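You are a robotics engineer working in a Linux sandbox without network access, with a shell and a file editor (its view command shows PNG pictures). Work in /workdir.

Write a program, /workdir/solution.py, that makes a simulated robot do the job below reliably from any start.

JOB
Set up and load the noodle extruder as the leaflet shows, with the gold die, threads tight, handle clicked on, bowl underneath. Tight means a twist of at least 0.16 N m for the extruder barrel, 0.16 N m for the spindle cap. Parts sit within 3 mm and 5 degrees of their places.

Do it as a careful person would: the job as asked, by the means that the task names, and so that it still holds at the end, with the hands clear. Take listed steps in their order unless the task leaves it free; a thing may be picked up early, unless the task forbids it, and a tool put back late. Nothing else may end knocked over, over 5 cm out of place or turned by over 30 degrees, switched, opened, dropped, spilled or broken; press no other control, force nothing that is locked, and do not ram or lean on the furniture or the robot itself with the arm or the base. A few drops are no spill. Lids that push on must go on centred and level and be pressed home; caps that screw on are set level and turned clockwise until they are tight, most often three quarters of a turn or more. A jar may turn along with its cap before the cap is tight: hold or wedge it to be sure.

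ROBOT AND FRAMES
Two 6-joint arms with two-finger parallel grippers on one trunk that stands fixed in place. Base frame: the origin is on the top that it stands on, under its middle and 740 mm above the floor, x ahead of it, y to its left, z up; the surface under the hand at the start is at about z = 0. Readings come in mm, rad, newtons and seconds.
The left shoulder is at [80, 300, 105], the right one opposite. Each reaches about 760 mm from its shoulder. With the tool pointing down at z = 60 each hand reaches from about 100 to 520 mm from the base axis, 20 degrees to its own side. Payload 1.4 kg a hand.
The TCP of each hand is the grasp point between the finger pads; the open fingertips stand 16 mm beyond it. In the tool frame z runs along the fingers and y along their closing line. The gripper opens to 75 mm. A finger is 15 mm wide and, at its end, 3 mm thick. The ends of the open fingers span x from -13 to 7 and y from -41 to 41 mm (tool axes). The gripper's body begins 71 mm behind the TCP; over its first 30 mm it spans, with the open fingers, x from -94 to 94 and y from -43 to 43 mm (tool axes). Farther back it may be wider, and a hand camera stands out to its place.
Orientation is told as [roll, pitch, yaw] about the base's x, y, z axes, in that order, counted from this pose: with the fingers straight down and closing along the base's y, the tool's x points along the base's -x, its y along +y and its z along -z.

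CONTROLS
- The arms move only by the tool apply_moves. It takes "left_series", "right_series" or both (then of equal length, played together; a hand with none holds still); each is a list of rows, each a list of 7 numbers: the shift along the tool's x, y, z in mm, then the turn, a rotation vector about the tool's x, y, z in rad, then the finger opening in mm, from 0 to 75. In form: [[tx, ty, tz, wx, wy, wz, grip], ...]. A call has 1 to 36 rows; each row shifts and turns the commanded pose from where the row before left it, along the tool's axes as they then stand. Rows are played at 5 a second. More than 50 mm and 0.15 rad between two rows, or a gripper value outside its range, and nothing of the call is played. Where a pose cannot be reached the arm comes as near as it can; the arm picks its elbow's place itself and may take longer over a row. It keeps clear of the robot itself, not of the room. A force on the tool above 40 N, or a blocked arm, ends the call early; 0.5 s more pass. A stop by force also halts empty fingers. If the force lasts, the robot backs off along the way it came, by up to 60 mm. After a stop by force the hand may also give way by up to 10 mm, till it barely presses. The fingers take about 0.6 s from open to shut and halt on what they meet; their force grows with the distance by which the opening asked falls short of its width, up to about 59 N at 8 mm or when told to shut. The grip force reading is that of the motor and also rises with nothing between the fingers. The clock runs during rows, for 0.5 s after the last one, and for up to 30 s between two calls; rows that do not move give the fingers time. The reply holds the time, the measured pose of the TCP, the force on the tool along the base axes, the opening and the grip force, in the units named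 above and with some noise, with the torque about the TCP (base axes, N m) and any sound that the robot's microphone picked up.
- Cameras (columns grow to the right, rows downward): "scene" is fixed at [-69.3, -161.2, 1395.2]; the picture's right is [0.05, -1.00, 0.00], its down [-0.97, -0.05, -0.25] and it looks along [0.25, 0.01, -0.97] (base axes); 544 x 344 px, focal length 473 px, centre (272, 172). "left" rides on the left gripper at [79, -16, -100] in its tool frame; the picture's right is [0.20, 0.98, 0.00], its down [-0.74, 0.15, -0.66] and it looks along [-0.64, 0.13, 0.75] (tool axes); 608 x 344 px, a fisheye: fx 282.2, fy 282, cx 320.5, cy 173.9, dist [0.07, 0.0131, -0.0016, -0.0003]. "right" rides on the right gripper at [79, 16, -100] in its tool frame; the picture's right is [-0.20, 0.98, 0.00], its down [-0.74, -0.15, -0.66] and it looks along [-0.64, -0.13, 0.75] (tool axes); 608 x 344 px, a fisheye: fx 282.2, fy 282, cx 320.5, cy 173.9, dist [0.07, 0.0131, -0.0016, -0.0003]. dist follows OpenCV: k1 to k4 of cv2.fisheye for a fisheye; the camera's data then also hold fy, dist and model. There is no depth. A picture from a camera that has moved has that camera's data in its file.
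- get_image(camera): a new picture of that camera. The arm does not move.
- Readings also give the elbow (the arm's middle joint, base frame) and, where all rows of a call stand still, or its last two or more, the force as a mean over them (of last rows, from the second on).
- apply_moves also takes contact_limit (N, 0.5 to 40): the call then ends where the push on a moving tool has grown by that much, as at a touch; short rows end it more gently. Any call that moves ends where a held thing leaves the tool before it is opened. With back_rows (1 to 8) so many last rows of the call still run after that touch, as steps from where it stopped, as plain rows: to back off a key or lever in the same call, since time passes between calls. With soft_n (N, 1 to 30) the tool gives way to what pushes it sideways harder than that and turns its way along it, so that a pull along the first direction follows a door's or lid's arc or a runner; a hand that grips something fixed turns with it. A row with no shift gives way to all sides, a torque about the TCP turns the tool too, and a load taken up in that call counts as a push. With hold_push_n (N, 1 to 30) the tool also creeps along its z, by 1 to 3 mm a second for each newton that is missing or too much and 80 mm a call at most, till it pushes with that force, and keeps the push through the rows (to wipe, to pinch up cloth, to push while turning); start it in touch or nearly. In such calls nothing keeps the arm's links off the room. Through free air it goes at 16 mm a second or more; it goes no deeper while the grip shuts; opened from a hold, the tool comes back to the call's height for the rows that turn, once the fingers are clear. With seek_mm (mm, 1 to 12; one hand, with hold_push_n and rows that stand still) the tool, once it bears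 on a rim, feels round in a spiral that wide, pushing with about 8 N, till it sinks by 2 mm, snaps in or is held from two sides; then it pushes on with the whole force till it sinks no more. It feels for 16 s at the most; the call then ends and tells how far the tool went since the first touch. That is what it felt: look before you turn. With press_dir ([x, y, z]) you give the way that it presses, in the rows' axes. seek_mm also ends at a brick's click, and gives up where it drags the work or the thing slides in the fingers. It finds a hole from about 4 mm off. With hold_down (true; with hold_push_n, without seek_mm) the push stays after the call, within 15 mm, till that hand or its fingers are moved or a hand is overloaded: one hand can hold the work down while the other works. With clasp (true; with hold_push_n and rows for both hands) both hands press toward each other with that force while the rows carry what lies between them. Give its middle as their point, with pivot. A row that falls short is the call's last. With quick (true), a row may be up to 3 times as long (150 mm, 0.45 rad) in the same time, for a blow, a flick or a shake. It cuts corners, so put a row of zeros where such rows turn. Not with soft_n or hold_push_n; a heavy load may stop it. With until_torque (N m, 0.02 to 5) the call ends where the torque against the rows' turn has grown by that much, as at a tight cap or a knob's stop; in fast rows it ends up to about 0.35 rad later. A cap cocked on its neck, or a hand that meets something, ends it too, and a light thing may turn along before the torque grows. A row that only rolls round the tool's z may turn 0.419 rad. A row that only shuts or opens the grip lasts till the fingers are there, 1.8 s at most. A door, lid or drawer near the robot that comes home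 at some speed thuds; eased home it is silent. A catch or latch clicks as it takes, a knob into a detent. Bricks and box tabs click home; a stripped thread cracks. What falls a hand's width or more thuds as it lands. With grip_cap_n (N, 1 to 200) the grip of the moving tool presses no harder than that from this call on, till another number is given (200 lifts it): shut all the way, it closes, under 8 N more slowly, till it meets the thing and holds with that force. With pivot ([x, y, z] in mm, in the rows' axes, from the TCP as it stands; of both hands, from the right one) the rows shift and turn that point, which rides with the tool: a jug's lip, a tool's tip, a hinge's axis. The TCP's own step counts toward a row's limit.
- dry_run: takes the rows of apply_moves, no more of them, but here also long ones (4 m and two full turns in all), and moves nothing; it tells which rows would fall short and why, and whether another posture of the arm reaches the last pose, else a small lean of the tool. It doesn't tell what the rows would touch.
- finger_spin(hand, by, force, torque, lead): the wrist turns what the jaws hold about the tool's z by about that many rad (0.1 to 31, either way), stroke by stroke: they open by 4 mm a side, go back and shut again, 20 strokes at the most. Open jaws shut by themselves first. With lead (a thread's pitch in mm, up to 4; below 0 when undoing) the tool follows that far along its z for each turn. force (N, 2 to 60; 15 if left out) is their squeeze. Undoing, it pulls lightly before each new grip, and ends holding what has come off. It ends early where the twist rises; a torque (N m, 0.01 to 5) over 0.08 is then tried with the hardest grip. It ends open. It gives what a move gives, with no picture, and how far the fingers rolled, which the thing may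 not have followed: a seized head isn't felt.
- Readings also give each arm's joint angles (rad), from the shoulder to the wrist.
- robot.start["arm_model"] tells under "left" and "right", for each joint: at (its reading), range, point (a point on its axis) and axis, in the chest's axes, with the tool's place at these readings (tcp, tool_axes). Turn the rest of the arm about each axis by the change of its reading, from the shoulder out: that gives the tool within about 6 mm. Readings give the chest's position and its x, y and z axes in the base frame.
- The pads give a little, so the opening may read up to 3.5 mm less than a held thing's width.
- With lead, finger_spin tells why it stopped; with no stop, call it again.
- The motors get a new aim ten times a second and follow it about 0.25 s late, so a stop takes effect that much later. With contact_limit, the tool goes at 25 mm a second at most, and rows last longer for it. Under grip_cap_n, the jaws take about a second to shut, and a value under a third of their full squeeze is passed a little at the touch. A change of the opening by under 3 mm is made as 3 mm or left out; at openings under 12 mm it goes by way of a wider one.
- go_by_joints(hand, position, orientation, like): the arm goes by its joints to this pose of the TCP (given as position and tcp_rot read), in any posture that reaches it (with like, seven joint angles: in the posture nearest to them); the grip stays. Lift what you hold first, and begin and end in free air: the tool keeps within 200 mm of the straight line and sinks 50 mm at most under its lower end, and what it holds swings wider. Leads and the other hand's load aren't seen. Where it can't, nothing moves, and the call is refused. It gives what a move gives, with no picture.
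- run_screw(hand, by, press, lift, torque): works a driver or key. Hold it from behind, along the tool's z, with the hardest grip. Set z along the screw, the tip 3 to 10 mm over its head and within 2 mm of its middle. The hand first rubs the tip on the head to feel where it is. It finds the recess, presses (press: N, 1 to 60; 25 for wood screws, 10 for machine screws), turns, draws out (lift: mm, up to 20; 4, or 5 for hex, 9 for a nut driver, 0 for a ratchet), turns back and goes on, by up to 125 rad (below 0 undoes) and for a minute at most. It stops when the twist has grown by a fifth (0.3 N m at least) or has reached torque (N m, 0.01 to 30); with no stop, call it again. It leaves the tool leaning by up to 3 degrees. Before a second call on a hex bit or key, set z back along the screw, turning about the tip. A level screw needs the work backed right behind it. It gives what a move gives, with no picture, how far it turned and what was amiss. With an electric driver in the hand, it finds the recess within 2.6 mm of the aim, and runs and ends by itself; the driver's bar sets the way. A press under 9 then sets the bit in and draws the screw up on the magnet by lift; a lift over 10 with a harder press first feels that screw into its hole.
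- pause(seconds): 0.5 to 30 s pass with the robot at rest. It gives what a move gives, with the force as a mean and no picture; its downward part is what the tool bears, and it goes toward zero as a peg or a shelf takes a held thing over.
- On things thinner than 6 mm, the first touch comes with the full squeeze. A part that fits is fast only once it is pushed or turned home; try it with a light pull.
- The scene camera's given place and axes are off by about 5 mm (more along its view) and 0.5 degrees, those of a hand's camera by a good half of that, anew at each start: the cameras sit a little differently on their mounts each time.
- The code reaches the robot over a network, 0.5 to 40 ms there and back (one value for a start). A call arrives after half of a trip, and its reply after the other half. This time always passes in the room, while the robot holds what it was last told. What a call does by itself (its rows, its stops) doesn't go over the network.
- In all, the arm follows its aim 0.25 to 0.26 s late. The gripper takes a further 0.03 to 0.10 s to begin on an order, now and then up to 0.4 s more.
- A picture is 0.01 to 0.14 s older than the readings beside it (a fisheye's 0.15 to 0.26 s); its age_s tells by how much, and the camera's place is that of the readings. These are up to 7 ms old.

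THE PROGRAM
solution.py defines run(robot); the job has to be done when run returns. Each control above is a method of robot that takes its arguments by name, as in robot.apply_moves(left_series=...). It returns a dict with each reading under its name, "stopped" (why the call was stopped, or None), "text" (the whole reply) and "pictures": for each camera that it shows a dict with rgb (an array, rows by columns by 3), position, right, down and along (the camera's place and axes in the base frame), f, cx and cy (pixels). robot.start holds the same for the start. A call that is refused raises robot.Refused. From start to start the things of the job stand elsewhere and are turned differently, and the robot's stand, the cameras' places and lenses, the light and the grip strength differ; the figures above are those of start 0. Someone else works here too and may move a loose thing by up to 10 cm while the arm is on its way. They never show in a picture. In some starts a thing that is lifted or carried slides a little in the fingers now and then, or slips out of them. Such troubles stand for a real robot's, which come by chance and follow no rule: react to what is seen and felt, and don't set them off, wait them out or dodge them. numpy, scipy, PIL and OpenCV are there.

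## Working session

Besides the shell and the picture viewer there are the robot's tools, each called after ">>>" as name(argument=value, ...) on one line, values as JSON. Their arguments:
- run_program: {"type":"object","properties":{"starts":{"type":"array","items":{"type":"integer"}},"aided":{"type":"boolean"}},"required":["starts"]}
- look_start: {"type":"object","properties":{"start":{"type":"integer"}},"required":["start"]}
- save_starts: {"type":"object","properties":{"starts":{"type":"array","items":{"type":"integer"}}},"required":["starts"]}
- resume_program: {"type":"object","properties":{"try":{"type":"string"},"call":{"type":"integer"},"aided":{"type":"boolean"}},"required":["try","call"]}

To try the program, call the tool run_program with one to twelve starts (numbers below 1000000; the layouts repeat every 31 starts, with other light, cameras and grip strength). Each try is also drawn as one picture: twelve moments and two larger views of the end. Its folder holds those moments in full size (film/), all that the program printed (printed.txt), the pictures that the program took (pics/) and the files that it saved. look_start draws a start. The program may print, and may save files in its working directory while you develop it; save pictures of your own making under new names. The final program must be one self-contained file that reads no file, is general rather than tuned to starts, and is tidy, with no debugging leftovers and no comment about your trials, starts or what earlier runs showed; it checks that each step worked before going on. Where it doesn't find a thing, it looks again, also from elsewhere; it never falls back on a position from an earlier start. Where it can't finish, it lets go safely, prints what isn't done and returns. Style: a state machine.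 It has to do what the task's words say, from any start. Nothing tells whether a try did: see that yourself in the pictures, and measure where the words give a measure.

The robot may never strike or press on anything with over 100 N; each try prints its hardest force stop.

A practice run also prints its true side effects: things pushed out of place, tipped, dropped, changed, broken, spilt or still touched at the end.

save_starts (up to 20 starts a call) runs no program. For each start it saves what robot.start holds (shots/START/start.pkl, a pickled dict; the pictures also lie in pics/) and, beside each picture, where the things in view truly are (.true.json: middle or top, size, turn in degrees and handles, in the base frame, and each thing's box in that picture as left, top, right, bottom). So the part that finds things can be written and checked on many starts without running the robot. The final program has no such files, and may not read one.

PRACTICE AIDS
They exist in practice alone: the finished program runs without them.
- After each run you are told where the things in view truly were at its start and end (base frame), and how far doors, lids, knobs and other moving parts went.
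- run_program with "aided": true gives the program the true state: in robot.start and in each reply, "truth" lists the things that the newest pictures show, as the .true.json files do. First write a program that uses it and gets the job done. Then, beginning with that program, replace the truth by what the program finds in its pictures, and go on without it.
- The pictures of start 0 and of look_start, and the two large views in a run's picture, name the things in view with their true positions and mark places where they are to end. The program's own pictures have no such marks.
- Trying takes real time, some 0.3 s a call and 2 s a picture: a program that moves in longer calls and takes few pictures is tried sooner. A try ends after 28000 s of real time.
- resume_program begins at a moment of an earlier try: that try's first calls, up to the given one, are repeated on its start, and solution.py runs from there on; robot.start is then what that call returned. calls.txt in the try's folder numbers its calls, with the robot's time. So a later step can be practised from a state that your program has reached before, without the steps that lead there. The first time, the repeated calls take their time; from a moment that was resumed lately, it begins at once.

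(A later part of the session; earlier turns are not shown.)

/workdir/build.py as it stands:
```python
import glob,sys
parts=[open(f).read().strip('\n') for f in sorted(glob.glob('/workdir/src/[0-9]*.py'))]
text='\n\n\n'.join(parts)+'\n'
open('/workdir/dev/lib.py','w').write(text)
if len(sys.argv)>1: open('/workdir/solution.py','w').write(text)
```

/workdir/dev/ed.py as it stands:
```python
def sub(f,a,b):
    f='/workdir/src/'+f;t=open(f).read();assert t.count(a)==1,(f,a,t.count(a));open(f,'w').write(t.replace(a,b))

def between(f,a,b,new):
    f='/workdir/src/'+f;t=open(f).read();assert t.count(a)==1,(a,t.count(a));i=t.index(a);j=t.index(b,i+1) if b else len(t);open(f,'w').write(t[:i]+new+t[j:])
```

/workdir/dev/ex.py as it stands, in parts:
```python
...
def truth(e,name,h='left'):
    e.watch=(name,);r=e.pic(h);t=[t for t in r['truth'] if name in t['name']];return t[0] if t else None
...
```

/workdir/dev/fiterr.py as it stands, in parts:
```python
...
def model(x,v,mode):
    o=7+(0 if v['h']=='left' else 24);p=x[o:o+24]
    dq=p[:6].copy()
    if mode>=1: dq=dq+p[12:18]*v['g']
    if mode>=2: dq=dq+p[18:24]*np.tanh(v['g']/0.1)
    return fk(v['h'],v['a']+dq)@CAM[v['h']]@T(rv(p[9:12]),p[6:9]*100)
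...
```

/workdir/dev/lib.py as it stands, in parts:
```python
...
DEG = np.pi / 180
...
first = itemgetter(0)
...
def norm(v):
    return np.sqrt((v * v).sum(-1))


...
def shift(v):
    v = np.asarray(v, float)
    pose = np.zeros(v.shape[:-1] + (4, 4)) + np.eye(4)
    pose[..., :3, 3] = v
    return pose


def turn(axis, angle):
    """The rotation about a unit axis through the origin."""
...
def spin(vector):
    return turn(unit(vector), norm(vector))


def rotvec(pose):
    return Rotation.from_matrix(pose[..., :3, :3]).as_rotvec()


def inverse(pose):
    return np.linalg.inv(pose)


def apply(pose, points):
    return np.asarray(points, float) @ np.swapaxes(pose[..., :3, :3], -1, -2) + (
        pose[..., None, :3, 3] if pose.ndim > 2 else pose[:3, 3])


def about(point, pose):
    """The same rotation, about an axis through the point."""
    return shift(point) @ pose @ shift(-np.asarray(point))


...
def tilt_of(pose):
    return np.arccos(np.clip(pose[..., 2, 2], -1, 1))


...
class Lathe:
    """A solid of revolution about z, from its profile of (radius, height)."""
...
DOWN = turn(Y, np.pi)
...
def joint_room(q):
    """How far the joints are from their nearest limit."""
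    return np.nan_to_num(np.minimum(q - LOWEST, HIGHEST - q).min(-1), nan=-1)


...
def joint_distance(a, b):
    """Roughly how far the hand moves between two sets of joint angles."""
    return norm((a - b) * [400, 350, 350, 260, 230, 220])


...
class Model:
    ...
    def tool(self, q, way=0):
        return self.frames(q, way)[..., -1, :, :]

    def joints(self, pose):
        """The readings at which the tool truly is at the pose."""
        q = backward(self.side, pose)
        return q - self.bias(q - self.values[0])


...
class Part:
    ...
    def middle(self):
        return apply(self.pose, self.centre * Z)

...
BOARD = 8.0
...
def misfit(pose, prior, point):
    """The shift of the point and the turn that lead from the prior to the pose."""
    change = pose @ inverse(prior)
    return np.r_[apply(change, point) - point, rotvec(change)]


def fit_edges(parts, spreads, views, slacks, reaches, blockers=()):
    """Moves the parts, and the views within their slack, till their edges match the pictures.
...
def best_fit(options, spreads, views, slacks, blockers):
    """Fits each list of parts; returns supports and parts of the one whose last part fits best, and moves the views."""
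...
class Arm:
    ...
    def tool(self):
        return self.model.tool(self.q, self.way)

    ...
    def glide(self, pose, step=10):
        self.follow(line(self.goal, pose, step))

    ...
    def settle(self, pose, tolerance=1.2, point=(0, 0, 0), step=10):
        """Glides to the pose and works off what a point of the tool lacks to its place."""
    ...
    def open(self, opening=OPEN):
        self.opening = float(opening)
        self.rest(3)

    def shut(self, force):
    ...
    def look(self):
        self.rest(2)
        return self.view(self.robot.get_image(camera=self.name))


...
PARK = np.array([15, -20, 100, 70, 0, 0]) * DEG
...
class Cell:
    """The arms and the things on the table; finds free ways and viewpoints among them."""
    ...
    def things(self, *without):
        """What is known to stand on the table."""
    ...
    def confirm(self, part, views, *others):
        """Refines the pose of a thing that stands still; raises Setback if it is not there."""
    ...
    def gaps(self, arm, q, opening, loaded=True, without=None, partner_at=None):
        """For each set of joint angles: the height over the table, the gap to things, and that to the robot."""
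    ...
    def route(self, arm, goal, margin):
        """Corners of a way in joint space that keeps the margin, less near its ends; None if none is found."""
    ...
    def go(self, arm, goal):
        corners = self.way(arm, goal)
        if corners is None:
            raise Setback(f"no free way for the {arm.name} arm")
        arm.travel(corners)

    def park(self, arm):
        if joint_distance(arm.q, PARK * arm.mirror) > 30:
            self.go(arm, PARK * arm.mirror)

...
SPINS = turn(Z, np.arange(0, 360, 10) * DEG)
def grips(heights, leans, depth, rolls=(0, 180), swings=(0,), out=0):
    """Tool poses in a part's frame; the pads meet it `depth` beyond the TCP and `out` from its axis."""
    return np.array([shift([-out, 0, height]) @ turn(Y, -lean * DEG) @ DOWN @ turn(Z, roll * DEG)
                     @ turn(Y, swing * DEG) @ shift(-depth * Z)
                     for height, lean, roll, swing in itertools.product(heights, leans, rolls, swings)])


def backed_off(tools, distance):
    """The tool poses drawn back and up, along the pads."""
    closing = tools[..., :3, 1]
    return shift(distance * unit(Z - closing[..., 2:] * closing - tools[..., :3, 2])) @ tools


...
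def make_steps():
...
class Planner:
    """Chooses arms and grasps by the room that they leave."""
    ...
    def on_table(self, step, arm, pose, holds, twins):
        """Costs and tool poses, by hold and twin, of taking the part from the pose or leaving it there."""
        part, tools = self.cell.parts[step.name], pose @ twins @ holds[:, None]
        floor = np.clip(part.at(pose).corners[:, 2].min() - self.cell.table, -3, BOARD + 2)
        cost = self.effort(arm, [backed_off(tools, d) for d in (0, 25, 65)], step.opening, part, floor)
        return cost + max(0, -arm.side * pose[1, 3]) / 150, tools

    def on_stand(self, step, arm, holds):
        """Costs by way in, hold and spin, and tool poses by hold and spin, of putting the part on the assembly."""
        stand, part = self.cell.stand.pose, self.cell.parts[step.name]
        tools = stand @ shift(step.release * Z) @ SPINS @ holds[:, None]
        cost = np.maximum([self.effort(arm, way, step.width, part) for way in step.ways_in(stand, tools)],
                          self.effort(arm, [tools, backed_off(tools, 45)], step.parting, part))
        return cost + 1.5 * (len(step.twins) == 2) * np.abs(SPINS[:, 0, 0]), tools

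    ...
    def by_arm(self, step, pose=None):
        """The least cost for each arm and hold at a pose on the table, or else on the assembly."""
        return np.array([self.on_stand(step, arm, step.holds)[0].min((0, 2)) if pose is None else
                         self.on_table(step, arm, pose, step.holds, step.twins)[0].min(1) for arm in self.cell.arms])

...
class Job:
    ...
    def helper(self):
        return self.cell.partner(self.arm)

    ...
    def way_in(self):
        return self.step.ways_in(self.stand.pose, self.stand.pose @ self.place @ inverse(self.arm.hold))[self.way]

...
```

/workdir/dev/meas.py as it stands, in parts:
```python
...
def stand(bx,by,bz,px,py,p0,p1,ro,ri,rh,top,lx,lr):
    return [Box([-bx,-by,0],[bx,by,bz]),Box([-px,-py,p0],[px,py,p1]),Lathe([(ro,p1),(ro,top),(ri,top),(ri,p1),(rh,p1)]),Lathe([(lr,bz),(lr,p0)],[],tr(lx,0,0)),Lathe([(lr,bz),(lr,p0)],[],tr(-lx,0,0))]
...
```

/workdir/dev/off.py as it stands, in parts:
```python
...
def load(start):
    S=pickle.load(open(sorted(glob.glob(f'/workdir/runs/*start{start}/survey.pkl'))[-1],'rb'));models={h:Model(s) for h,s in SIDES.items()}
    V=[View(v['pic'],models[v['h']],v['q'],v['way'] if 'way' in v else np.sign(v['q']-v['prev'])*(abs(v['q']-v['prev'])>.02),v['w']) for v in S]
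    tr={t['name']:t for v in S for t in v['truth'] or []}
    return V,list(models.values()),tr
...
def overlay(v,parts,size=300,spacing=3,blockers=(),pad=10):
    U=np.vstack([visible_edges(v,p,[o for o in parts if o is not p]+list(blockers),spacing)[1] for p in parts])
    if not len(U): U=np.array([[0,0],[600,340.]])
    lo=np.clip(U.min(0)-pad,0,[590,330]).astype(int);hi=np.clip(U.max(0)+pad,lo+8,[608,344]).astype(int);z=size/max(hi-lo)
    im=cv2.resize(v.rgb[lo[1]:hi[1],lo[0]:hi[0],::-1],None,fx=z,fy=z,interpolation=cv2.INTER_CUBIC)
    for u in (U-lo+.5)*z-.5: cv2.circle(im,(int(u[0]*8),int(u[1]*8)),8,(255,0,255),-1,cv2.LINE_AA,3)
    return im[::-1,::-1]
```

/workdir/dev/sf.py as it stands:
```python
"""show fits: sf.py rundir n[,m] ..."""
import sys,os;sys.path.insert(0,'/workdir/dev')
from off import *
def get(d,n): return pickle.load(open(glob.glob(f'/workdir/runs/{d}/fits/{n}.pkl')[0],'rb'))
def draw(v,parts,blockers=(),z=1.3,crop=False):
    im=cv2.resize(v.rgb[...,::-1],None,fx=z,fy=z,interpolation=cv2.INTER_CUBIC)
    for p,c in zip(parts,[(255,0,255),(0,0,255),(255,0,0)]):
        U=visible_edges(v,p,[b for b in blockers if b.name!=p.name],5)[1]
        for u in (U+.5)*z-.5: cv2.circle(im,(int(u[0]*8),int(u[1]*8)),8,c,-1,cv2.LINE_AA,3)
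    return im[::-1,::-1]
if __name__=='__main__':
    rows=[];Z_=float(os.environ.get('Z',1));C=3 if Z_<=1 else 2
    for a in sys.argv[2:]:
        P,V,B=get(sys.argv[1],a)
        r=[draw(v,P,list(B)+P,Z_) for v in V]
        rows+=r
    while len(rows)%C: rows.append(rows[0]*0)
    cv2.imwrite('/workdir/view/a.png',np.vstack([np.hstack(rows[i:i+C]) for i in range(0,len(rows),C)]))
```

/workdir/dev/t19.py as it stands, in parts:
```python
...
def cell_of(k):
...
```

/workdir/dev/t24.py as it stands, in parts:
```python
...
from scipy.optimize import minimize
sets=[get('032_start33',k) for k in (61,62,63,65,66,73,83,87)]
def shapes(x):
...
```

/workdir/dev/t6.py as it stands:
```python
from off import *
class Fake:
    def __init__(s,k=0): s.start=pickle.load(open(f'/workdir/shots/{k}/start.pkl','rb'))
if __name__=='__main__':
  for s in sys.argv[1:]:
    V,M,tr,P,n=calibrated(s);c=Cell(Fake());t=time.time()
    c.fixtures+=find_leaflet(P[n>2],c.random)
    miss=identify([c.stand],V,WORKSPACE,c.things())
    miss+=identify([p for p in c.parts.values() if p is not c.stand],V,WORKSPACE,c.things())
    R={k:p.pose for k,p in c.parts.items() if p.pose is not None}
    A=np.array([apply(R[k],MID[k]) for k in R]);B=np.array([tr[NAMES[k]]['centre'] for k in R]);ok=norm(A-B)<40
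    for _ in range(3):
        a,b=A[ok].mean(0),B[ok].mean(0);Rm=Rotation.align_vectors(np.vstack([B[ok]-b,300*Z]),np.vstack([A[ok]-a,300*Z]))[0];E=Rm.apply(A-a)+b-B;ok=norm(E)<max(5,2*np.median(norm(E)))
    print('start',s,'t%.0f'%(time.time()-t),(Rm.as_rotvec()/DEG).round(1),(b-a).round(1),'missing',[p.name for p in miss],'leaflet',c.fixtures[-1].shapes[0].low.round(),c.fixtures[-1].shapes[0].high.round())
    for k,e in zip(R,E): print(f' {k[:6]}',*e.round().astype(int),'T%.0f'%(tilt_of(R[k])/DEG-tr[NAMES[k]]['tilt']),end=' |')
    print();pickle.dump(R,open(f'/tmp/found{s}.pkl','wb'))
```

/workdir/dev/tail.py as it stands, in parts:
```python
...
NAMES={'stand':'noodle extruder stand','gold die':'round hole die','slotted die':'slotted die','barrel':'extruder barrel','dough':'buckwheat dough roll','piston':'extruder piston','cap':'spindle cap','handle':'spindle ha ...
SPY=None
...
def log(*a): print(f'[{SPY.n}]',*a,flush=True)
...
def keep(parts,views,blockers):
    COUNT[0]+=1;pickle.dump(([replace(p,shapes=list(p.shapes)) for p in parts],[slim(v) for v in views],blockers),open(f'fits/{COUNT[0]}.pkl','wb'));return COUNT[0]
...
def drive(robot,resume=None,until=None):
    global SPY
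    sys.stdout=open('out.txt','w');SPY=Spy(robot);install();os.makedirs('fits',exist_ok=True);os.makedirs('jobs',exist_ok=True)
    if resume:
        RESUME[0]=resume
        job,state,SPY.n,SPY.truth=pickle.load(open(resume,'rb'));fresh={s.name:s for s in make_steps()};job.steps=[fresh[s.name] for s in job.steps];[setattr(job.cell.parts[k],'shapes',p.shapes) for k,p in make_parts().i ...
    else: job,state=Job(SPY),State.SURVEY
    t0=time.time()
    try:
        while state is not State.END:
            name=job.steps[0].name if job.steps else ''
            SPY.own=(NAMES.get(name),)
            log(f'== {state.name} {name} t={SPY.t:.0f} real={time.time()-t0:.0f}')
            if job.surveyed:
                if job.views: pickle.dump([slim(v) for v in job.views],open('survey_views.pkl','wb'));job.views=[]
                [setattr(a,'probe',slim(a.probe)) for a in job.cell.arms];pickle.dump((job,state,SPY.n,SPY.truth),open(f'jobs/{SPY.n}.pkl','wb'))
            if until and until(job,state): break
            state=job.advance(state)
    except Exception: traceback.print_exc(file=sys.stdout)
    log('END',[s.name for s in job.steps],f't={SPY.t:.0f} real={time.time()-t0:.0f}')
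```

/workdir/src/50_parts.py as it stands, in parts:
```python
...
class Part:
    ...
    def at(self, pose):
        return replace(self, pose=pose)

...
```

View /workdir/view/a.png

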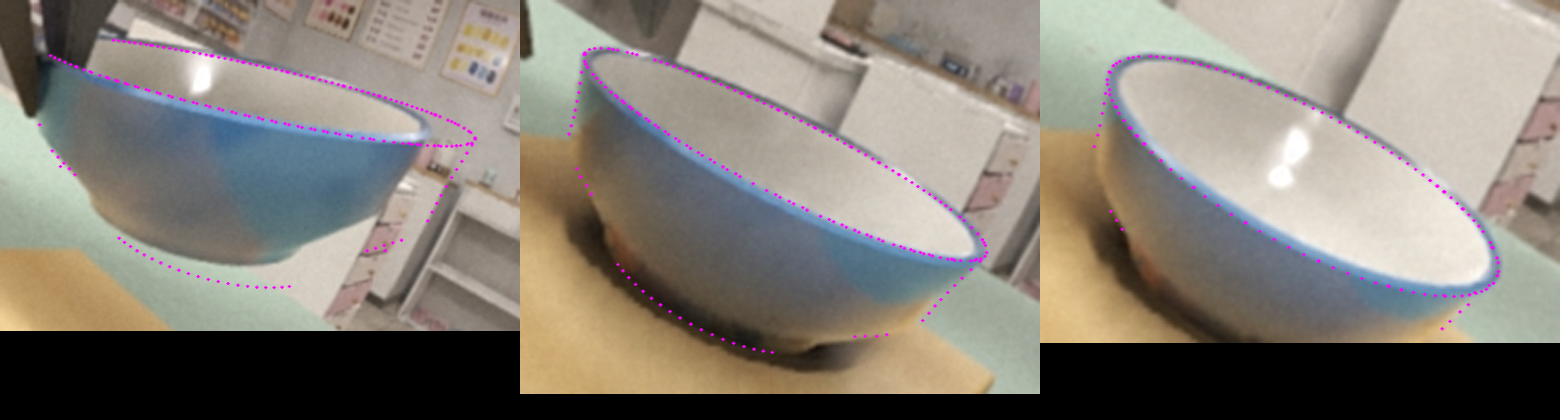

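```bash
cd /workdir; cat > dev/t25.py <<'E'
import sys;sys.path.insert(0,'/workdir/dev')
from sf import *
from scipy.optimize import least_squares
P,V,B=get('032_start33',90);v=V[0];p=P[0]
hold=inverse(make_steps()[-1].holds[5])
H=[0,3,7,12,18,24,30,37.2]
def shapes(x): return [Lathe([(0,0),*zip(x[:8],H),(x[8],37.2),(37,17),(0,6)],(1,8,9))]
x=np.array([24,25,32,37.5,42,45,47.5,50.2,47.4]);p=replace(p,shapes=shapes(x))
R=np.random.default_rng(0)
tr=[best_fit([[p.at(v.tool@shift(R.normal(0,2,3))@about(8*Z,spin(R.normal([15,0,0],[5,7,10])*DEG))@hold)]],[(4,8)],[v],[0],B) for a in range(150)]
for s,(f,) in sorted(tr,key=lambda t:-t[0][0])[:5]:
    m=misfit(inverse(v.tool)@f.pose,hold,8*Z);print(s,m[:3],m[3:]/DEG)
s,(f,)=max(tr,key=lambda t:t[0][0])
sets=[([f],[v],B),get('032_start33',89),get('032_start33',88)]
def score(x,ret=False):
    out=[]
    for P,V,B in sets:
        p=replace(P[-1],shapes=shapes(x));V=[copy(v) for v in V]
        s,n=fit_edges([p],[(2,4)],V,[0]+[.5]*(len(V)-1),(6,4,3,2,1.5,1.5),[b for b in B if b.name not in('bowl',)])
        out.append((s[0],p,V))
    return out if ret else np.mean([o[0] for o in out])
ims=[]
for s,q,V in score(x,True):
    im=overlay(V[0],[q],520,4,pad=20);c=np.zeros((420,520,3),np.uint8);c[:im.shape[0],:im.shape[1]]=im[:420,:520];ims.append(c);print(s)
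q=score(x,True)[0][1];m=misfit(inverse(v.tool)@q.pose,hold,8*Z);print(m[:3],m[3:]/DEG,apply(inverse(q.pose)@v.tool,[8*Z,16*Z]));print(inverse(q.pose)@v.tool, inverse(hold), tilt_of(q.pose)/DEG)
pickle.dump(sets,open('/tmp/bowlsets.pkl','wb'))
cv2.imwrite('view/a.png',np.hstack(ims))
E
python3 dev/t25.py
```

```text
[0.59] [ 4.1   2.14 -6.24] [  6.66  -2.8  -13.07]
[0.58] [-3.48  1.21  1.08] [15.13  3.68 -3.47]
[0.57] [ 1.24  1.48 -1.15] [ 10.19  -1.22 -10.37]
[0.57] [-4.61  0.91  2.15] [16.4   4.63 -1.98]
[0.57] [-2.4   0.81  0.62] [14.99  3.49 -4.29]
0.5875661171086155
0.5661338206041019
0.6908527528744809
[ 4.08  2.33 -6.59] [  6.62  -2.9  -12.97] [[-41.22   6.98  28.42]
 [-38.72  11.85  22.59]]
[[  0.12  -0.94   0.31 -43.73]
 [ -0.79   0.1    0.61   2.1 ]
 [ -0.61  -0.32  -0.73  34.25]
 [  0.     0.     0.     1.  ]] [[  0.34  -0.85   0.41 -48.25]
 [ -0.77   0.     0.64  -5.14]
 [ -0.55  -0.53  -0.65  35.2 ]
 [  0.     0.     0.     1.  ]] 13.045753627760815
```

View /workdir/view/a.png

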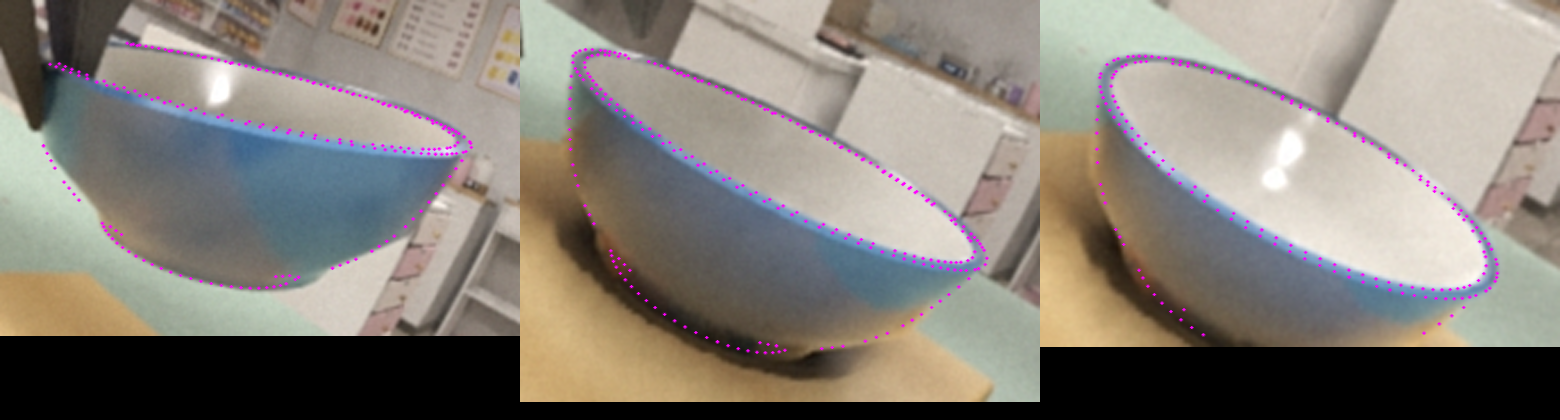

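```bash
cd /workdir; python3 - <<'E'
import sys;sys.path.insert(0,'dev')
from ed import *
between('50_parts.py','    bowl = [Lathe(','    metal, gold','''    bowl = [Lathe([(0, 0), (24.5, 0), (25.5, 3), (32, 7), (37.5, 12), (42, 18), (45, 24), (47.5, 30), (50.2, 37.2), (47.6, 37.2),
                   (37, 17), (0, 6)], (1, 8, 9))]
''')
E
python3 build.py; cat > dev/exp_bowl.py <<'E'
import sys;sys.path.insert(0,'/workdir/dev')
from tail import *
import tail
def experiment(job,state):
    cell,part,step=job.cell,job.part,job.step;arm=job.arm=cell.arms[1];R=np.random.default_rng(0)
    cell.park(job.helper)
    for height,lean,roll,swing,out in [(30,22,90,0,45),(30,22,90,40,45),(30,22,90,-40,45),(30,22,-90,20,45),(30,22,90,-60,45),(22,30,90,0,41),(22,30,90,-40,41),(22,30,90,40,41),(33,22,90,-40,46.5)]:
        holds=grips([height],[lean],8,(roll,-roll),(swing,),out)
        cost,tools=job.planner.on_table(step,arm,part.pose,holds,SPINS)
        log('CONFIG',height,lean,swing,'cost',cost.min())
        if np.isinf(cost.min()): continue
        i,j=np.unravel_index(cost.argmin(),cost.shape);hold=holds[i];part.pose=part.pose@SPINS[j]
        try:
            arm.open(22);cell.go(arm,arm.model.joints(backed_off(part.pose@hold,50)))
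            for d in (25,0):
                cell.confirm(part,[arm.look()]);arm.settle(backed_off(part.pose@hold,d),1.2+d/15,step=7)
            arm.shut(40);at=arm.goal;arm.load,arm.hold=part,inverse(hold)
            arm.glide(shift(25*Z)@arm.goal,6);v=arm.look()
            tr=[lib.best_fit.__defaults__[0]([[part.at(v.tool@about(8*Z,spin(R.normal(0,7,3)*DEG*(a>0)))@arm.hold)]],[(4,8)],[v],[0],cell.things()) for a in range(30)]
            s,(f,)=max(tr,key=lambda t:t[0][0]);keep([f],[v],[]);T=inverse(f.pose)@v.tool;tip=apply(T,[8*Z,16*Z])
            log('  RESULT roll',i,'support',s,'first',tr[0][0],'lean',round(np.arcsin(abs(T[2,1]))/DEG,1),'zaxis z',T[2,2].round(2),'was',hold[2,2].round(2),'r,z',norm(tip[:,:2]),tip[:,2],'tilt',tilt_of(f.pose)/DEG,'true tilt',tail.SPY.truth[NAMES['bowl']]['tilt'])
            arm.glide(shift(1*Z)@at,4);arm.load=None;arm.open(22);arm.glide(backed_off(arm.goal,45),6)
        except Setback as e: log('setback',e);arm.load=None;break
    return True
E
cat > solution.py <<'E'
import sys;sys.path.insert(0,'/workdir/dev')
from exp_bowl import drive,experiment
def run(robot): drive(robot,'/workdir/runs/032_start33/jobs/860.pkl',experiment)
E
sed -i 's/^            SPY.own=(NAMES.get(name),)/            SPY.own=(NAMES.get(name),)/' dev/tail.py; ls runs/032_start33/jobs | tr '\n' ' '
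```

```text
326.pkl 345.pkl 364.pkl 369.pkl 370.pkl 385.pkl 408.pkl 422.pkl 452.pkl 459.pkl 473.pkl 486.pkl 513.pkl 519.pkl 533.pkl 549.pkl 578.pkl 586.pkl 664.pkl 671.pkl 701.pkl 707.pkl 721.pkl 739.pkl 757.pkl 772.pkl 819.pkl 826.pkl 854.pkl 860.pkl 876.pkl 879.pkl 880.pkl 883.pkl 884.pkl 887.pkl 888.pkl 
```

>>> resume_program(try="032_start33", call=860, aided=true)

```text
start 33: the program ran to its end; ended at 1878 s after 143 calls; force stops 0; side effects: none; picture: runs/033_start33/film.png
truly, at the start (base frame, mm): noodle extruder stand middle [293.0, 13.0, 47.0], turned -86.0 degrees; round hole die middle [336.0, 371.0, 19.0], turned 93.0 degrees; buckwheat dough roll middle [255.0, -199.0, 39.0], turned 100.0 degrees; extruder piston middle [356.0, -120.0, 18.0], turned -76.0 degrees; blue noodle bowl middle [295.0, -397.0, 26.0], turned -90.0 degrees; extruder barrel middle [320.0, 172.0, 36.0], turned 74.0 degrees; spindle cap middle [389.0, 294.0, 29.0], turned 171.0 degrees; spindle handle middle [300.0, -301.0, 19.0], turned -90.0 degrees; dough board middle [300.0, -295.0, 4.0], turned -90.0 degrees; extruder parts board middle [296.0, 301.0, 4.0], turned -88.0 degrees; slotted die middle [281.0, 429.0, 19.0], turned -88.0 degrees; purple towel middle [641.0, -440.0, 23.0], its own corners [[645.0, -359.0, 3.0], [530.0, -457.0, 9.0], [741.0, -499.0, 3.0], [609.0, -366.0, 48.0]], 27% lying open; noodle extruder leaflet middle [530.0, -16.0, 133.0], turned -84.0 degrees
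truly, at the end (base frame, mm): noodle extruder stand middle [293.0, 13.0, 47.0], turned -86.0 degrees; blue noodle bowl middle [306.0, -403.0, 26.0], turned -112.0 degrees; extruder barrel middle [298.0, 13.0, 120.0], turned 141.0 degrees; spindle cap middle [298.0, 13.0, 193.0], turned 91.0 degrees; spindle handle middle [298.0, 13.0, 239.0], turned -79.0 degrees; dough board middle [300.0, -295.0, 4.0], turned -90.0 degrees; slotted die middle [281.0, 429.0, 19.0], turned -88.0 degrees; extruder parts board middle [296.0, 301.0, 4.0], turned -88.0 degrees; purple towel middle [641.0, -440.0, 23.0], its own corners [[645.0, -359.0, 3.0], [530.0, -457.0, 9.0], [741.0, -499.0, 3.0], [609.0, -366.0, 48.0]], 27% lying open; noodle extruder leaflet middle [530.0, -16.0, 133.0], turned -84.0 degrees
```

```bash
cd /workdir; grep -E "CONFIG|RESULT|shut|setback|Trace|Error|END" runs/033_start33/out.txt | cut -c1-220
```

```text
[861] CONFIG 30 22 0 cost 0.4828074459579409
[872]   shut right 4.1 (0.2, 36.3)
[875]   RESULT roll 0 support [0.65] first [0.39] lean 15.3 zaxis z -0.96 was -0.93 r,z [42.96 40.79] [29.07 21.37] tilt 7.7049745339671425 true tilt 7
[878] CONFIG 30 22 40 cost 1.0389088030697715
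[890]   shut right 5.4 (0.1, 34.1)
[893]   RESULT roll 0 support [0.8] first [0.53] lean 17.8 zaxis z -0.89 was -0.71 r,z [47.33 45.59] [38.13 31.03] tilt 18.51191182871772 true tilt 19
[896] CONFIG 30 22 -40 cost 0.4377388680150346
[907]   shut right 4.8 (0.1, 35.7)
[910]   RESULT roll 1 support [0.61] first [0.21] lean 16.6 zaxis z -0.74 was -0.71 r,z [43.65 42.22] [28.89 22.96] tilt 5.6739189127293965 true tilt 5
[913] CONFIG 30 22 20 cost 0.5121024837704797
[925]   shut right 5.8 (0.1, 35.7)
[928]   RESULT roll 1 support [0.56] first [0.31] lean 17.9 zaxis z -0.9 was -0.87 r,z [46.4  44.66] [33.51 26.29] tilt 4.103786388106339 true tilt 8
[931] CONFIG 30 22 -60 cost 2.613880002492789
[943]   shut right 5.4 (0.0, 35.7)
[946]   RESULT roll 0 support [0.58] first [0.45] lean 17.9 zaxis z -0.47 was -0.46 r,z [44.24 43.77] [29.54 25.75] tilt 3.9135290441912898 true tilt 4
[949] CONFIG 22 30 0 cost 0.5615079293103721
[961]   shut right 6.8 (0.0, 45.9)
[964]   RESULT roll 0 support [0.8] first [0.39] lean 23.9 zaxis z -0.91 was -0.87 r,z [41.79 38.49] [21.92 14.63] tilt 7.24391165505868 true tilt 8
[967] CONFIG 22 30 -40 cost 0.6041600117561308
[980]   shut right 5.1 (0.1, 35.7)
[983]   RESULT roll 0 support [0.51] first [0.23] lean 22.3 zaxis z -0.72 was -0.66 r,z [41.3  39.84] [22.4  16.61] tilt 7.3573724125609825 true tilt 8
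[986] CONFIG 22 30 40 cost inf
[986] CONFIG 33 22 -40 cost 0.4121713712942281
[997]   shut right 3.4 (0.0, 35.7)
[1000]   RESULT roll 1 support [0.56] first [0.56] lean 20.0 zaxis z -0.72 was -0.71 r,z [44.09 42.61] [31.44 25.66] tilt 2.500034091195649 true tilt 3
[1003] END ['bowl'] t=1878 real=304
```

```bash
cd /workdir; cat dev/t19.py; ls dev shots | tr '\n' ' '
```

```text
from off import *
from t6 import Fake
rng=np.random.default_rng(int(sys.argv[1]))
def cell_of(k):
    tr={t['name']:t for f in glob.glob(f'/workdir/shots/{k}/pics/*.true.json') for t in (lambda j:j if isinstance(j,list) else j['things'])(json.load(open(f)))}
    c=Cell(Fake(k))
    for name,p in c.parts.items():
        if NAMES[name] not in tr: continue
        t=tr[NAMES[name]];hd=t['yaw']*DEG if not p.round else rng.uniform(0,6.3)
        R=turn(Z,hd)@turn(Y,t['tilt']*DEG);p.pose=shift(t['centre'])@R@shift(-np.array(MID[name],float))
    t=tr['noodle extruder leaflet'];L=shift(np.array(t['centre'])*[1,1,0])@turn(Z,t['yaw']*DEG)@shift(-96*Y)@turn(X,60*DEG)
    c.fixtures=[fixture('leaflet',[Box([-225,-50,-60],[225,320,2])],L)];return c,tr
if __name__=='__main__':
  for k in sys.argv[2:]:
    c,tr=cell_of(k);P=Planner(c);g=ground_grid(np.array([[130,-330],[450,600]]),20).reshape(-1,3)
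    ok=np.ones(len(g),bool)
    for b in('extruder parts board','dough board'):
        if b in tr: t=tr[b];ok&=Box([-165,-65,-9],[165,65,9]).distance(apply(inverse(shift(t['centre'])@turn(Z,t['yaw']*DEG)),g))>50
    P.spots=g[ok];out=[];t0=time.time()
    for st in make_steps():
        p=c.parts[st.name]
        if p.pose is not None:
            here,home=P.by_arm(st,p.pose),P.by_arm(st);tot=here+home;i=np.unravel_index(tot.argmin(),tot.shape)
            try: arm,tool,rel=P.pick(st);s=f'{st.name[:4]} {arm.name[0]}{i[1]} {tot.min():.1f}'+(' RELAY' if rel else '')
            except Setback as e: s=f'{st.name[:4]} FAIL({here.min():.1f},{home.min():.1f})'
        else: s=st.name[:4]+' ?'
        c.stand.shapes.append(p.at(shift(st.seat*Z)@turn(Z,np.pi/2)));p.pose=None
        if st.fastening is State.SCREW:
            try: a,gr,an=P.stroke(st);s+=f' s{a.name[0]}{len(an)*5}'
            except Setback: s+=' NOSTROKE'
        out.append(s)
    print(k,c.stand.pose[:2,3].round(),'%.0fs'%(time.time()-t0),' | '.join(out),flush=True)
dev: W0.pkl __pycache__ cal.py cal2.py choose.py dims.py ed.py ex.py exp_bowl.py f1.py f2.py f3.py fiterr.py go.sh kin.py lib.py m1.pkl m2.py m3.py meas.py mont.py mot.py off.py pl.py sf.py sfm.py sfm0.pkl sfm0b.pkl show.py sid.py sid2.py survey.py survey2.py t1.py t10.py t11.py t12.py t13.py t14.py t15.py t16.py t17.py t18.py t19.py t2.py t20.py t21.py t22.py t23.py t24.py t25.py t3.py t4.py t5.py t6.py t7.py t8.py t9.py tail.py vis.py x0.pkl  shots: 0 1 10 11 12 13 14 15 16 17 18 19 2 20 21 22 23 24 25 26 27 28 29 3 30 4 5 6 7 8 9 
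```

```bash
cd /workdir; cat > dev/t26.py <<'E'
from t19 import *
cfg=[(h,l,o,sw) for h,l,o in((30,14,44.5),(30,18,44.5),(22,22,41.5)) for sw in (0,-20,-40,-60,-75)]
print('   ',' '.join(f'{h}/{l}/{sw}'.rjust(10) for h,l,o,sw in cfg))
for k in range(0,31,2):
    c,tr=cell_of(k);P=Planner(c);steps=make_steps()
    for st in steps[:-1]:
        p=c.parts[st.name];c.stand.shapes.append(p.at(shift(st.seat*Z)@turn(Z,np.pi/2)));p.pose=None
    st=steps[-1];row=[]
    for h,l,o,sw in cfg:
        st.holds=grips([h],[l],8,(90,-90),(sw,),o);home=P.by_arm(st);here=P.by_arm(st,c.parts['bowl'].pose) if c.parts['bowl'].pose is not None else home*0
        row.append(f'{home.min():.1f},{(home+here).min():.1f}'.replace('inf','-').rjust(10))
    print(str(k).rjust(3),' '.join(row),c.stand.pose[:2,3].round(),flush=True)
E
cd dev; python3 t26.py 0
```

```text
       30/14/0  30/14/-20  30/14/-40  30/14/-60  30/14/-75    30/18/0  30/18/-20  30/18/-40  30/18/-60  30/18/-75    22/22/0  22/22/-20  22/22/-40  22/22/-60  22/22/-75
  0        -,-        -,-  11.0,11.4    3.8,4.5        -,-    3.6,4.0    2.8,3.2    2.1,2.5    2.1,3.4        -,-    8.1,8.5    5.8,6.1    2.6,3.0  12.2,17.7        -,- [305. -34.]
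  2        -,-        -,-  11.0,11.4      4.0,-        -,-    3.7,4.2    2.8,3.4    2.2,2.6      3.4,-        -,-    8.1,8.7    5.8,6.4    2.6,3.2     20.2,-        -,- [298.  13.]
  4        -,-        -,-  11.0,11.6      3.7,-        -,-    3.7,4.1    2.9,3.4    2.2,2.7      1.9,-        -,-    8.1,8.7    5.8,6.4    2.6,3.3     11.8,-        -,- [261. -61.]
  6        -,-        -,-  11.1,11.5      3.4,-        -,-    3.6,5.0    2.9,3.4    2.2,2.6      1.9,-        -,-    8.1,9.2    5.8,6.5    2.6,3.2     11.9,-        -,- [283.  47.]
  8        -,-        -,-  11.0,11.3    3.7,4.2        -,-    3.6,4.9    2.9,3.2    2.1,2.4    1.9,2.5        -,-    8.1,8.8    5.8,6.2    2.6,2.9  11.9,13.1        -,- [295. 105.]
 10        -,-        -,-  11.1,11.5        -,-        -,-    3.7,5.5    3.7,4.2    2.3,2.7        -,-        -,-   8.2,10.1    6.2,6.8    2.7,3.2        -,-        -,- [302. 210.]
 12        -,-        -,-  11.1,11.5      3.5,-        -,-      3.7,-    5.3,5.8    2.3,2.7      1.9,-        -,-      8.1,-        -,-    2.7,3.6     11.9,-        -,- [257.  29.]
 14        -,-        -,-  11.1,11.6      3.5,-        -,-    3.6,4.9    2.9,3.6    2.2,2.8      1.9,-        -,-    8.1,9.3    5.8,6.6    2.6,3.3     11.9,-        -,- [279.  44.]
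 16        -,-        -,-  11.1,11.5        -,-        -,-    3.7,5.5    3.3,3.8    2.2,2.6        -,-        -,-   8.1,10.0    6.1,6.6    2.6,3.2     20.3,-        -,- [305. 184.]
 18        -,-        -,-  11.0,11.5      3.7,-        -,-    3.7,4.5    2.9,3.5    2.2,2.7      2.0,-        -,-   8.1,13.5    5.8,6.5    2.6,3.3     11.9,-        -,- [274.  20.]
 20        -,-        -,-  11.1,11.4    3.7,6.9        -,-      3.7,-    8.4,8.7    2.2,2.5    2.0,4.6        -,-        -,-    6.1,6.4    2.7,3.0     12.0,-        -,- [281. 171.]
 22        -,-        -,-  11.0,11.7      3.5,-        -,-    3.6,4.0    2.9,3.3    2.1,2.8      1.9,-        -,-    8.1,8.5    5.9,6.3    2.6,3.3     11.9,-        -,- [ 298. -115.]
 24        -,-        -,-  11.1,11.5        -,-        -,-    3.7,5.5    3.0,3.8    2.2,2.6        -,-        -,-   8.1,10.0    6.0,6.6    2.6,3.2        -,-        -,- [320. 195.]
 26        -,-        -,-  11.4,11.7        -,-        -,-      3.6,-   3.0,16.1    2.5,2.8        -,-        -,-   8.1,10.6    6.0,8.3    2.8,3.1        -,-        -,- [330. 222.]
 28        -,-        -,-  11.0,11.4      3.7,-        -,-    3.6,6.4    2.9,3.5    2.1,2.6      1.9,-        -,-   8.0,10.1    5.8,6.5    2.6,3.1     11.9,-        -,- [329. 105.]
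 30        -,-        -,-  11.2,11.6    3.5,6.9        -,-        -,-    3.5,3.9    2.4,2.9    1.9,4.8        -,-        -,-    6.8,7.4    3.0,3.6     11.9,-        -,- [230. -49.]
```

```bash
cd /workdir; cat > dev/t27.py <<'E'
import sys;sys.path.insert(0,'/workdir/dev')
from tail import *
job,state,n,truth=pickle.load(open('runs/032_start33/jobs/879.pkl','rb'))
c,a=job.cell,job.arm
g=a.model.joints(job.way_in()[0]);print(job.way,a.q/DEG,g/DEG,joint_room(g)/DEG,c.gaps(a,np.array([a.q,g]),a.opening))
print(c.gaps(a,np.linspace(a.q,g,12),a.opening));print(job.helper.q/DEG,job.helper.tool[:3,3],job.way_in()[0][:3,3])
print(job.planner.on_stand(job.step,a,inverse(a.hold)[None])[0].min())
E
python3 dev/t27.py
```

```text
2 [ 12.61  -8.42 129.2   42.91 -47.11 -24.29] [ 61.92 -33.25 153.04   7.06  26.45  50.45] 21.9452400742421 [[ 53.07 144.91  53.42]
 [ 53.31  16.66  35.21]]
[[ 53.07 144.91  53.42]
 [ 41.96 135.77  43.82]
 [ 32.29 128.51  35.47]
 [ 24.31 102.7   29.03]
 [ 18.3   86.02  25.33]
 [ 14.57  75.71  25.21]
 [ 13.45  54.13  29.18]
 [ 15.22  28.5   37.17]
 [ 20.04   0.17  48.61]
 [ 28.02  -0.02  62.59]
 [ 39.15   5.    65.37]
 [ 53.31  16.66  35.21]]
[ -9.22 -11.52 127.2   52.48 -42.27 -28.07] [278.78 152.46 102.46] [172.54 -29.2   90.18]
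0.9602657172701055
```

```bash
cd /workdir; cat >> dev/t27.py <<'E'
for m in (70,40,20,12):
    t=time.time();print(m,[None if r is None else len(r) for r in (c.route(a,g,m) for _ in range(4))],time.time()-t)
print(c.gaps(a,a.model.joints(shift(np.arange(30, 200, 40)[:, None, None] * Z)@job.way_in()[0]),0))
print(c.gaps(a,a.model.joints(shift(np.arange(30, 200, 40)[:, None, None] * Z)@a.tool),0))
print([(t.name,t.middle.round()) for t in c.things()])
E
python3 dev/t27.py | tail -16
```

```text
 [ 32.29 128.51  35.47]
 [ 24.31 102.7   29.03]
 [ 18.3   86.02  25.33]
 [ 14.57  75.71  25.21]
 [ 13.45  54.13  29.18]
 [ 15.22  28.5   37.17]
 [ 20.04   0.17  48.61]
 [ 28.02  -0.02  62.59]
 [ 39.15   5.    65.37]
 [ 53.31  16.66  35.21]]
[ -9.22 -11.52 127.2   52.48 -42.27 -28.07] [278.78 152.46 102.46] [172.54 -29.2   90.18]
0.9602657172701055
70 [None, None, None, None] 12.417760372161865
40 [None, None, None, None] 12.033832311630249
20 [None, None, None, None] 13.451171159744263
12 [None, None, None, None] 13.82085371017456Traceback (most recent call last):
  File "/workdir/dev/t27.py", line 10, in <module>
    print(c.gaps(a,a.model.joints(shift(np.arange(30, 200, 40)[:, None, None] * Z)@job.way_in()[0]),0))
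          ~~~~~~^^^^^^^^^^^^^^^^^^^^^^^^^^^^^^^^^^^^^^^^^^^^^^^^^^^^^^^^^^^^^^^^^^^^^^^^^^^^^^^^^^^^^^
  File "/workdir/dev/lib.py", line 1161, in gaps
    hand, shoulder, elbow = centres[:, len(LINK_BALLS):], frames[:, None, 1, :3, 3], frames[:, None, 2, :3, 3]
                                                          ~~~~~~^^^^^^^^^^^^^^^^^^^
IndexError: index 1 is out of bounds for axis 1 with size 1
```

```bash
cd /workdir; cat > dev/t27.py <<'E'
import sys;sys.path.insert(0,'/workdir/dev')
from tail import *
job,state,n,truth=pickle.load(open('runs/032_start33/jobs/879.pkl','rb'))
c,a=job.cell,job.arm
g=a.model.joints(job.way_in()[0])
for T in (job.way_in()[0],a.tool):
    q=a.model.joints(shift(np.arange(0, 200, 20)[:, None] * Z)@T);print(np.c_[q/DEG,joint_room(q)/DEG,c.gaps(a,q,0)])
print([(t.name,t.middle.round()) for t in c.things()])
E
python3 dev/t27.py
```

```text
[[ 61.92 -33.25 153.04   7.06  26.45  50.45  21.95  53.31  16.66  35.21]
 [ 61.92 -34.74 148.94  12.64  26.45  50.45  26.04  73.31  21.26  31.41]
 [ 61.92 -35.57 144.67  17.75  26.45  50.45  30.31  93.31  26.15  31.85]
 [ 61.92 -35.87 140.23  22.48  26.45  50.45  34.75 113.31  23.48  35.32]
 [ 61.92 -35.73 135.63  26.94  26.45  50.45  39.35 133.31  22.49  39.39]
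 [ 61.92 -35.22 130.87  31.19  26.45  50.45  44.11 153.31  22.8   42.23]
 [ 61.92 -34.39 125.94  35.29  26.45  50.45  49.04 155.2   32.64  43.44]
 [ 61.92 -33.26 120.82  39.29  26.45  50.45  48.72 156.38  15.22  44.55]
 [ 61.92 -31.87 115.49  43.23  26.45  50.45  44.78 157.78  -2.81  48.93]
 [ 61.92 -30.22 109.92  47.16  26.45  50.45  40.85 159.37  15.77  56.25]]
[[ 12.69  -8.42 129.2   42.91 -47.11 -24.35  40.9   53.02 144.81  53.51]
 [ 12.69  -9.63 125.49  47.83 -47.11 -24.35  40.18  73.02 154.75  54.62]
 [ 12.69 -10.42 121.51  52.6  -47.11 -24.35  35.41  93.02 164.7   58.51]
 [ 12.69 -10.83 117.27  57.24 -47.11 -24.35  30.77 113.02 174.67  64.95]
 [ 12.69 -10.87 112.76  61.79 -47.11 -24.35  26.21 133.02 184.65  73.63]
 [ 12.69 -10.57 107.97  66.29 -47.11 -24.35  21.72 153.02 194.65  84.19]
 [ 12.69  -9.94 102.87  70.76 -47.11 -24.35  17.25 172.51 204.65  91.45]
 [ 12.69  -8.97  97.42  75.24 -47.11 -24.35  12.77 172.82 214.66  92.91]
 [ 12.69  -7.66  91.57  79.78 -47.11 -24.35   8.23 173.19 224.68  92.83]
 [ 12.69  -5.98  85.24  84.44 -47.11 -24.35   3.56 173.58 234.7   90.72]]
[('stand', array([313.,  -4.,   8.])), ('slotted die', array([316., 409.,  20.])), ('leaflet', array([541., -31., 167.]))]
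```

```bash
cd /workdir; cp dev/lib.py /tmp/lib_old.py; python3 - <<'E'
import sys;sys.path.insert(0,'dev')
from ed import *
between('70_cell.py','    def route(self, arm, goal, margin):','    def way(self, arm, goal):','''    def detours(self, arm, ends):
        """Random joint angles around and above the straight ways between the two ends, the nearest first."""
        tools, normal = arm.model.tool(ends), self.random.normal
        share, scatter = self.random.uniform(-0.5, 1.5, (120, 1)).clip(0, 1), self.random.uniform(0.2, 1, (120, 1))
        offsets = share * (tools[1] - tools[0])[:3, 3] + scatter * normal([0, 0, 80], [80, 80, 60], (120, 3))
        q = np.vstack([arm.model.joints(shift(offsets) @ tools[0] @ spin(share * rotvec(inverse(tools[0]) @ tools[1]))),
                       ends[0] + share * (ends[1] - ends[0])
                       + scatter * normal([0, -15, -5, 5, 0, 0], [25, 25, 25, 30, 20, 20], (120, 6)) * DEG,
                       PARK * arm.mirror])
        q = q[joint_room(q) > 2 * DEG]
        return q[np.argsort(joint_distance(q[:, None], ends).sum(1))]

    def route(self, arm, goal, margin):
        """Corners of a way in joint space that keeps the margin, less near its ends; None if none is found.

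        A tree of paths grows from either end, till the two meet.
        """
        ends = np.array([arm.q, goal])
        at_ends = self.gaps(arm, ends, arm.opening) - 1.5

        def free(q):
            growth = joint_distance(q[:, None], ends)[..., None] * [0.15, 0.15, 0.02]
            needed = np.minimum((at_ends + growth).min(1), [margin + BOARD, margin, 3])
            return (self.gaps(arm, q, arm.opening) > needed).all(1)

        def reach(a, b):
            way = np.linspace(a, b, int(joint_distance(a, b) / 14) + 3)
            clear = free(way[1:])
            return b if clear.all() else way[int(0.75 * clear.argmin())]

        def grow(tree, target):
            path = min(tree, key=lambda each: joint_distance(each[-1], target))
            tree.append([*path, reach(path[-1], target)])
            return tree[-1]

        trees, detours = ([[arm.q]], [[goal]]), self.detours(arm, ends)
        for count, target in enumerate([goal, *detours[free(detours)]]):
            one = grow(trees[count % 2], target)
            other = grow(trees[1 - count % 2], one[-1])
            if other[-1] is one[-1]:
                path, corners = (one + other[-2::-1])[::(-1) ** count], []
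                while len(path) > 1:
                    path = path[next((i for i in range(len(path) - 1, 1, -1) if reach(path[0], path[i]) is path[i]), 1):]
                    corners.append(path[0])
                return corners
        return None

''')
E
python3 build.py; cat > dev/t27.py <<'E'
import sys;sys.path.insert(0,'/workdir/dev');sys.path.insert(0,'/tmp')
from tail import *
import lib_old
job,state,n,truth=pickle.load(open('runs/032_start33/jobs/879.pkl','rb'))
c,a=job.cell,job.arm
g=a.model.joints(job.way_in()[0])
def L(r): return None if r is None else (len(r),int(sum(joint_distance(x,y) for x,y in zip([a.q,*r],r))))
for m in (70,40,20,12):
    t=time.time();print(m,[L(r) for r in (c.route(a,g,m) for _ in range(4))],time.time()-t)
R=np.random.default_rng(1)
a.load=None;a.opening=75
T=shift(R.uniform([150,-250,40],[420,200,260],(3000,3)))@turn(Z,R.uniform(0,6.3,3000))@turn(Y,R.uniform(0,1.4,3000))@DOWN@turn(Z,R.uniform(0,6.3,3000))
q=a.model.joints(T);q=q[joint_room(q)>3*DEG];G=c.gaps(a,q,75);q=q[(G>[10,5,3]).all(1)&(G[:,1]<30)];print(len(q))
for i in range(12):
    a.q=q[2*i];g=q[2*i+1];row=[]
    for f in (lib_old.Cell.route,Cell.route):
        t=time.time()
        for m in (70,40,20,12):
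            r=f(c,a,g,m)
            if r is not None: break
        row.append((m,L(r),round(time.time()-t,1)))
    print(int(joint_distance(a.q,g)),row)
E
python3 dev/t27.py
```

```text
70 [(4, 1214), (4, 950), (4, 857), (3, 861)] 4.5152692794799805
40 [(2, 957), (3, 863), (4, 1119), (3, 813)] 5.0594916343688965
20 [(2, 880), (3, 811), (4, 889), (5, 875)] 4.263298988342285
12 [(3, 744), (2, 741), (3, 660), (3, 791)] 3.721536874771118
91
508 [(70, (3, 627), 1.4), (70, (3, 668), 0.3)]
282 [(40, (3, 506), 3.6), (70, (4, 546), 0.4)]
703 [(70, (4, 837), 1.2), (20, (3, 801), 2.5)]
477 [(70, (3, 697), 0.4), (70, (3, 832), 0.5)]
483 [(12, (3, 608), 7.6), (70, (4, 1048), 0.6)]
281 [(70, (2, 380), 0.3), (70, (3, 405), 0.3)]
207 [(70, (2, 329), 0.3), (70, (2, 298), 0.2)]
679 [(70, (4, 741), 0.9), (70, (5, 960), 0.7)]
283 [(70, (2, 330), 0.1), (70, (3, 368), 0.1)]
431 [(70, (2, 463), 0.1), (70, (2, 456), 0.1)]
284 [(70, (2, 385), 0.3), (70, (4, 472), 0.3)]
824 [(40, (3, 885), 2.6), (70, (4, 1065), 0.6)]
```

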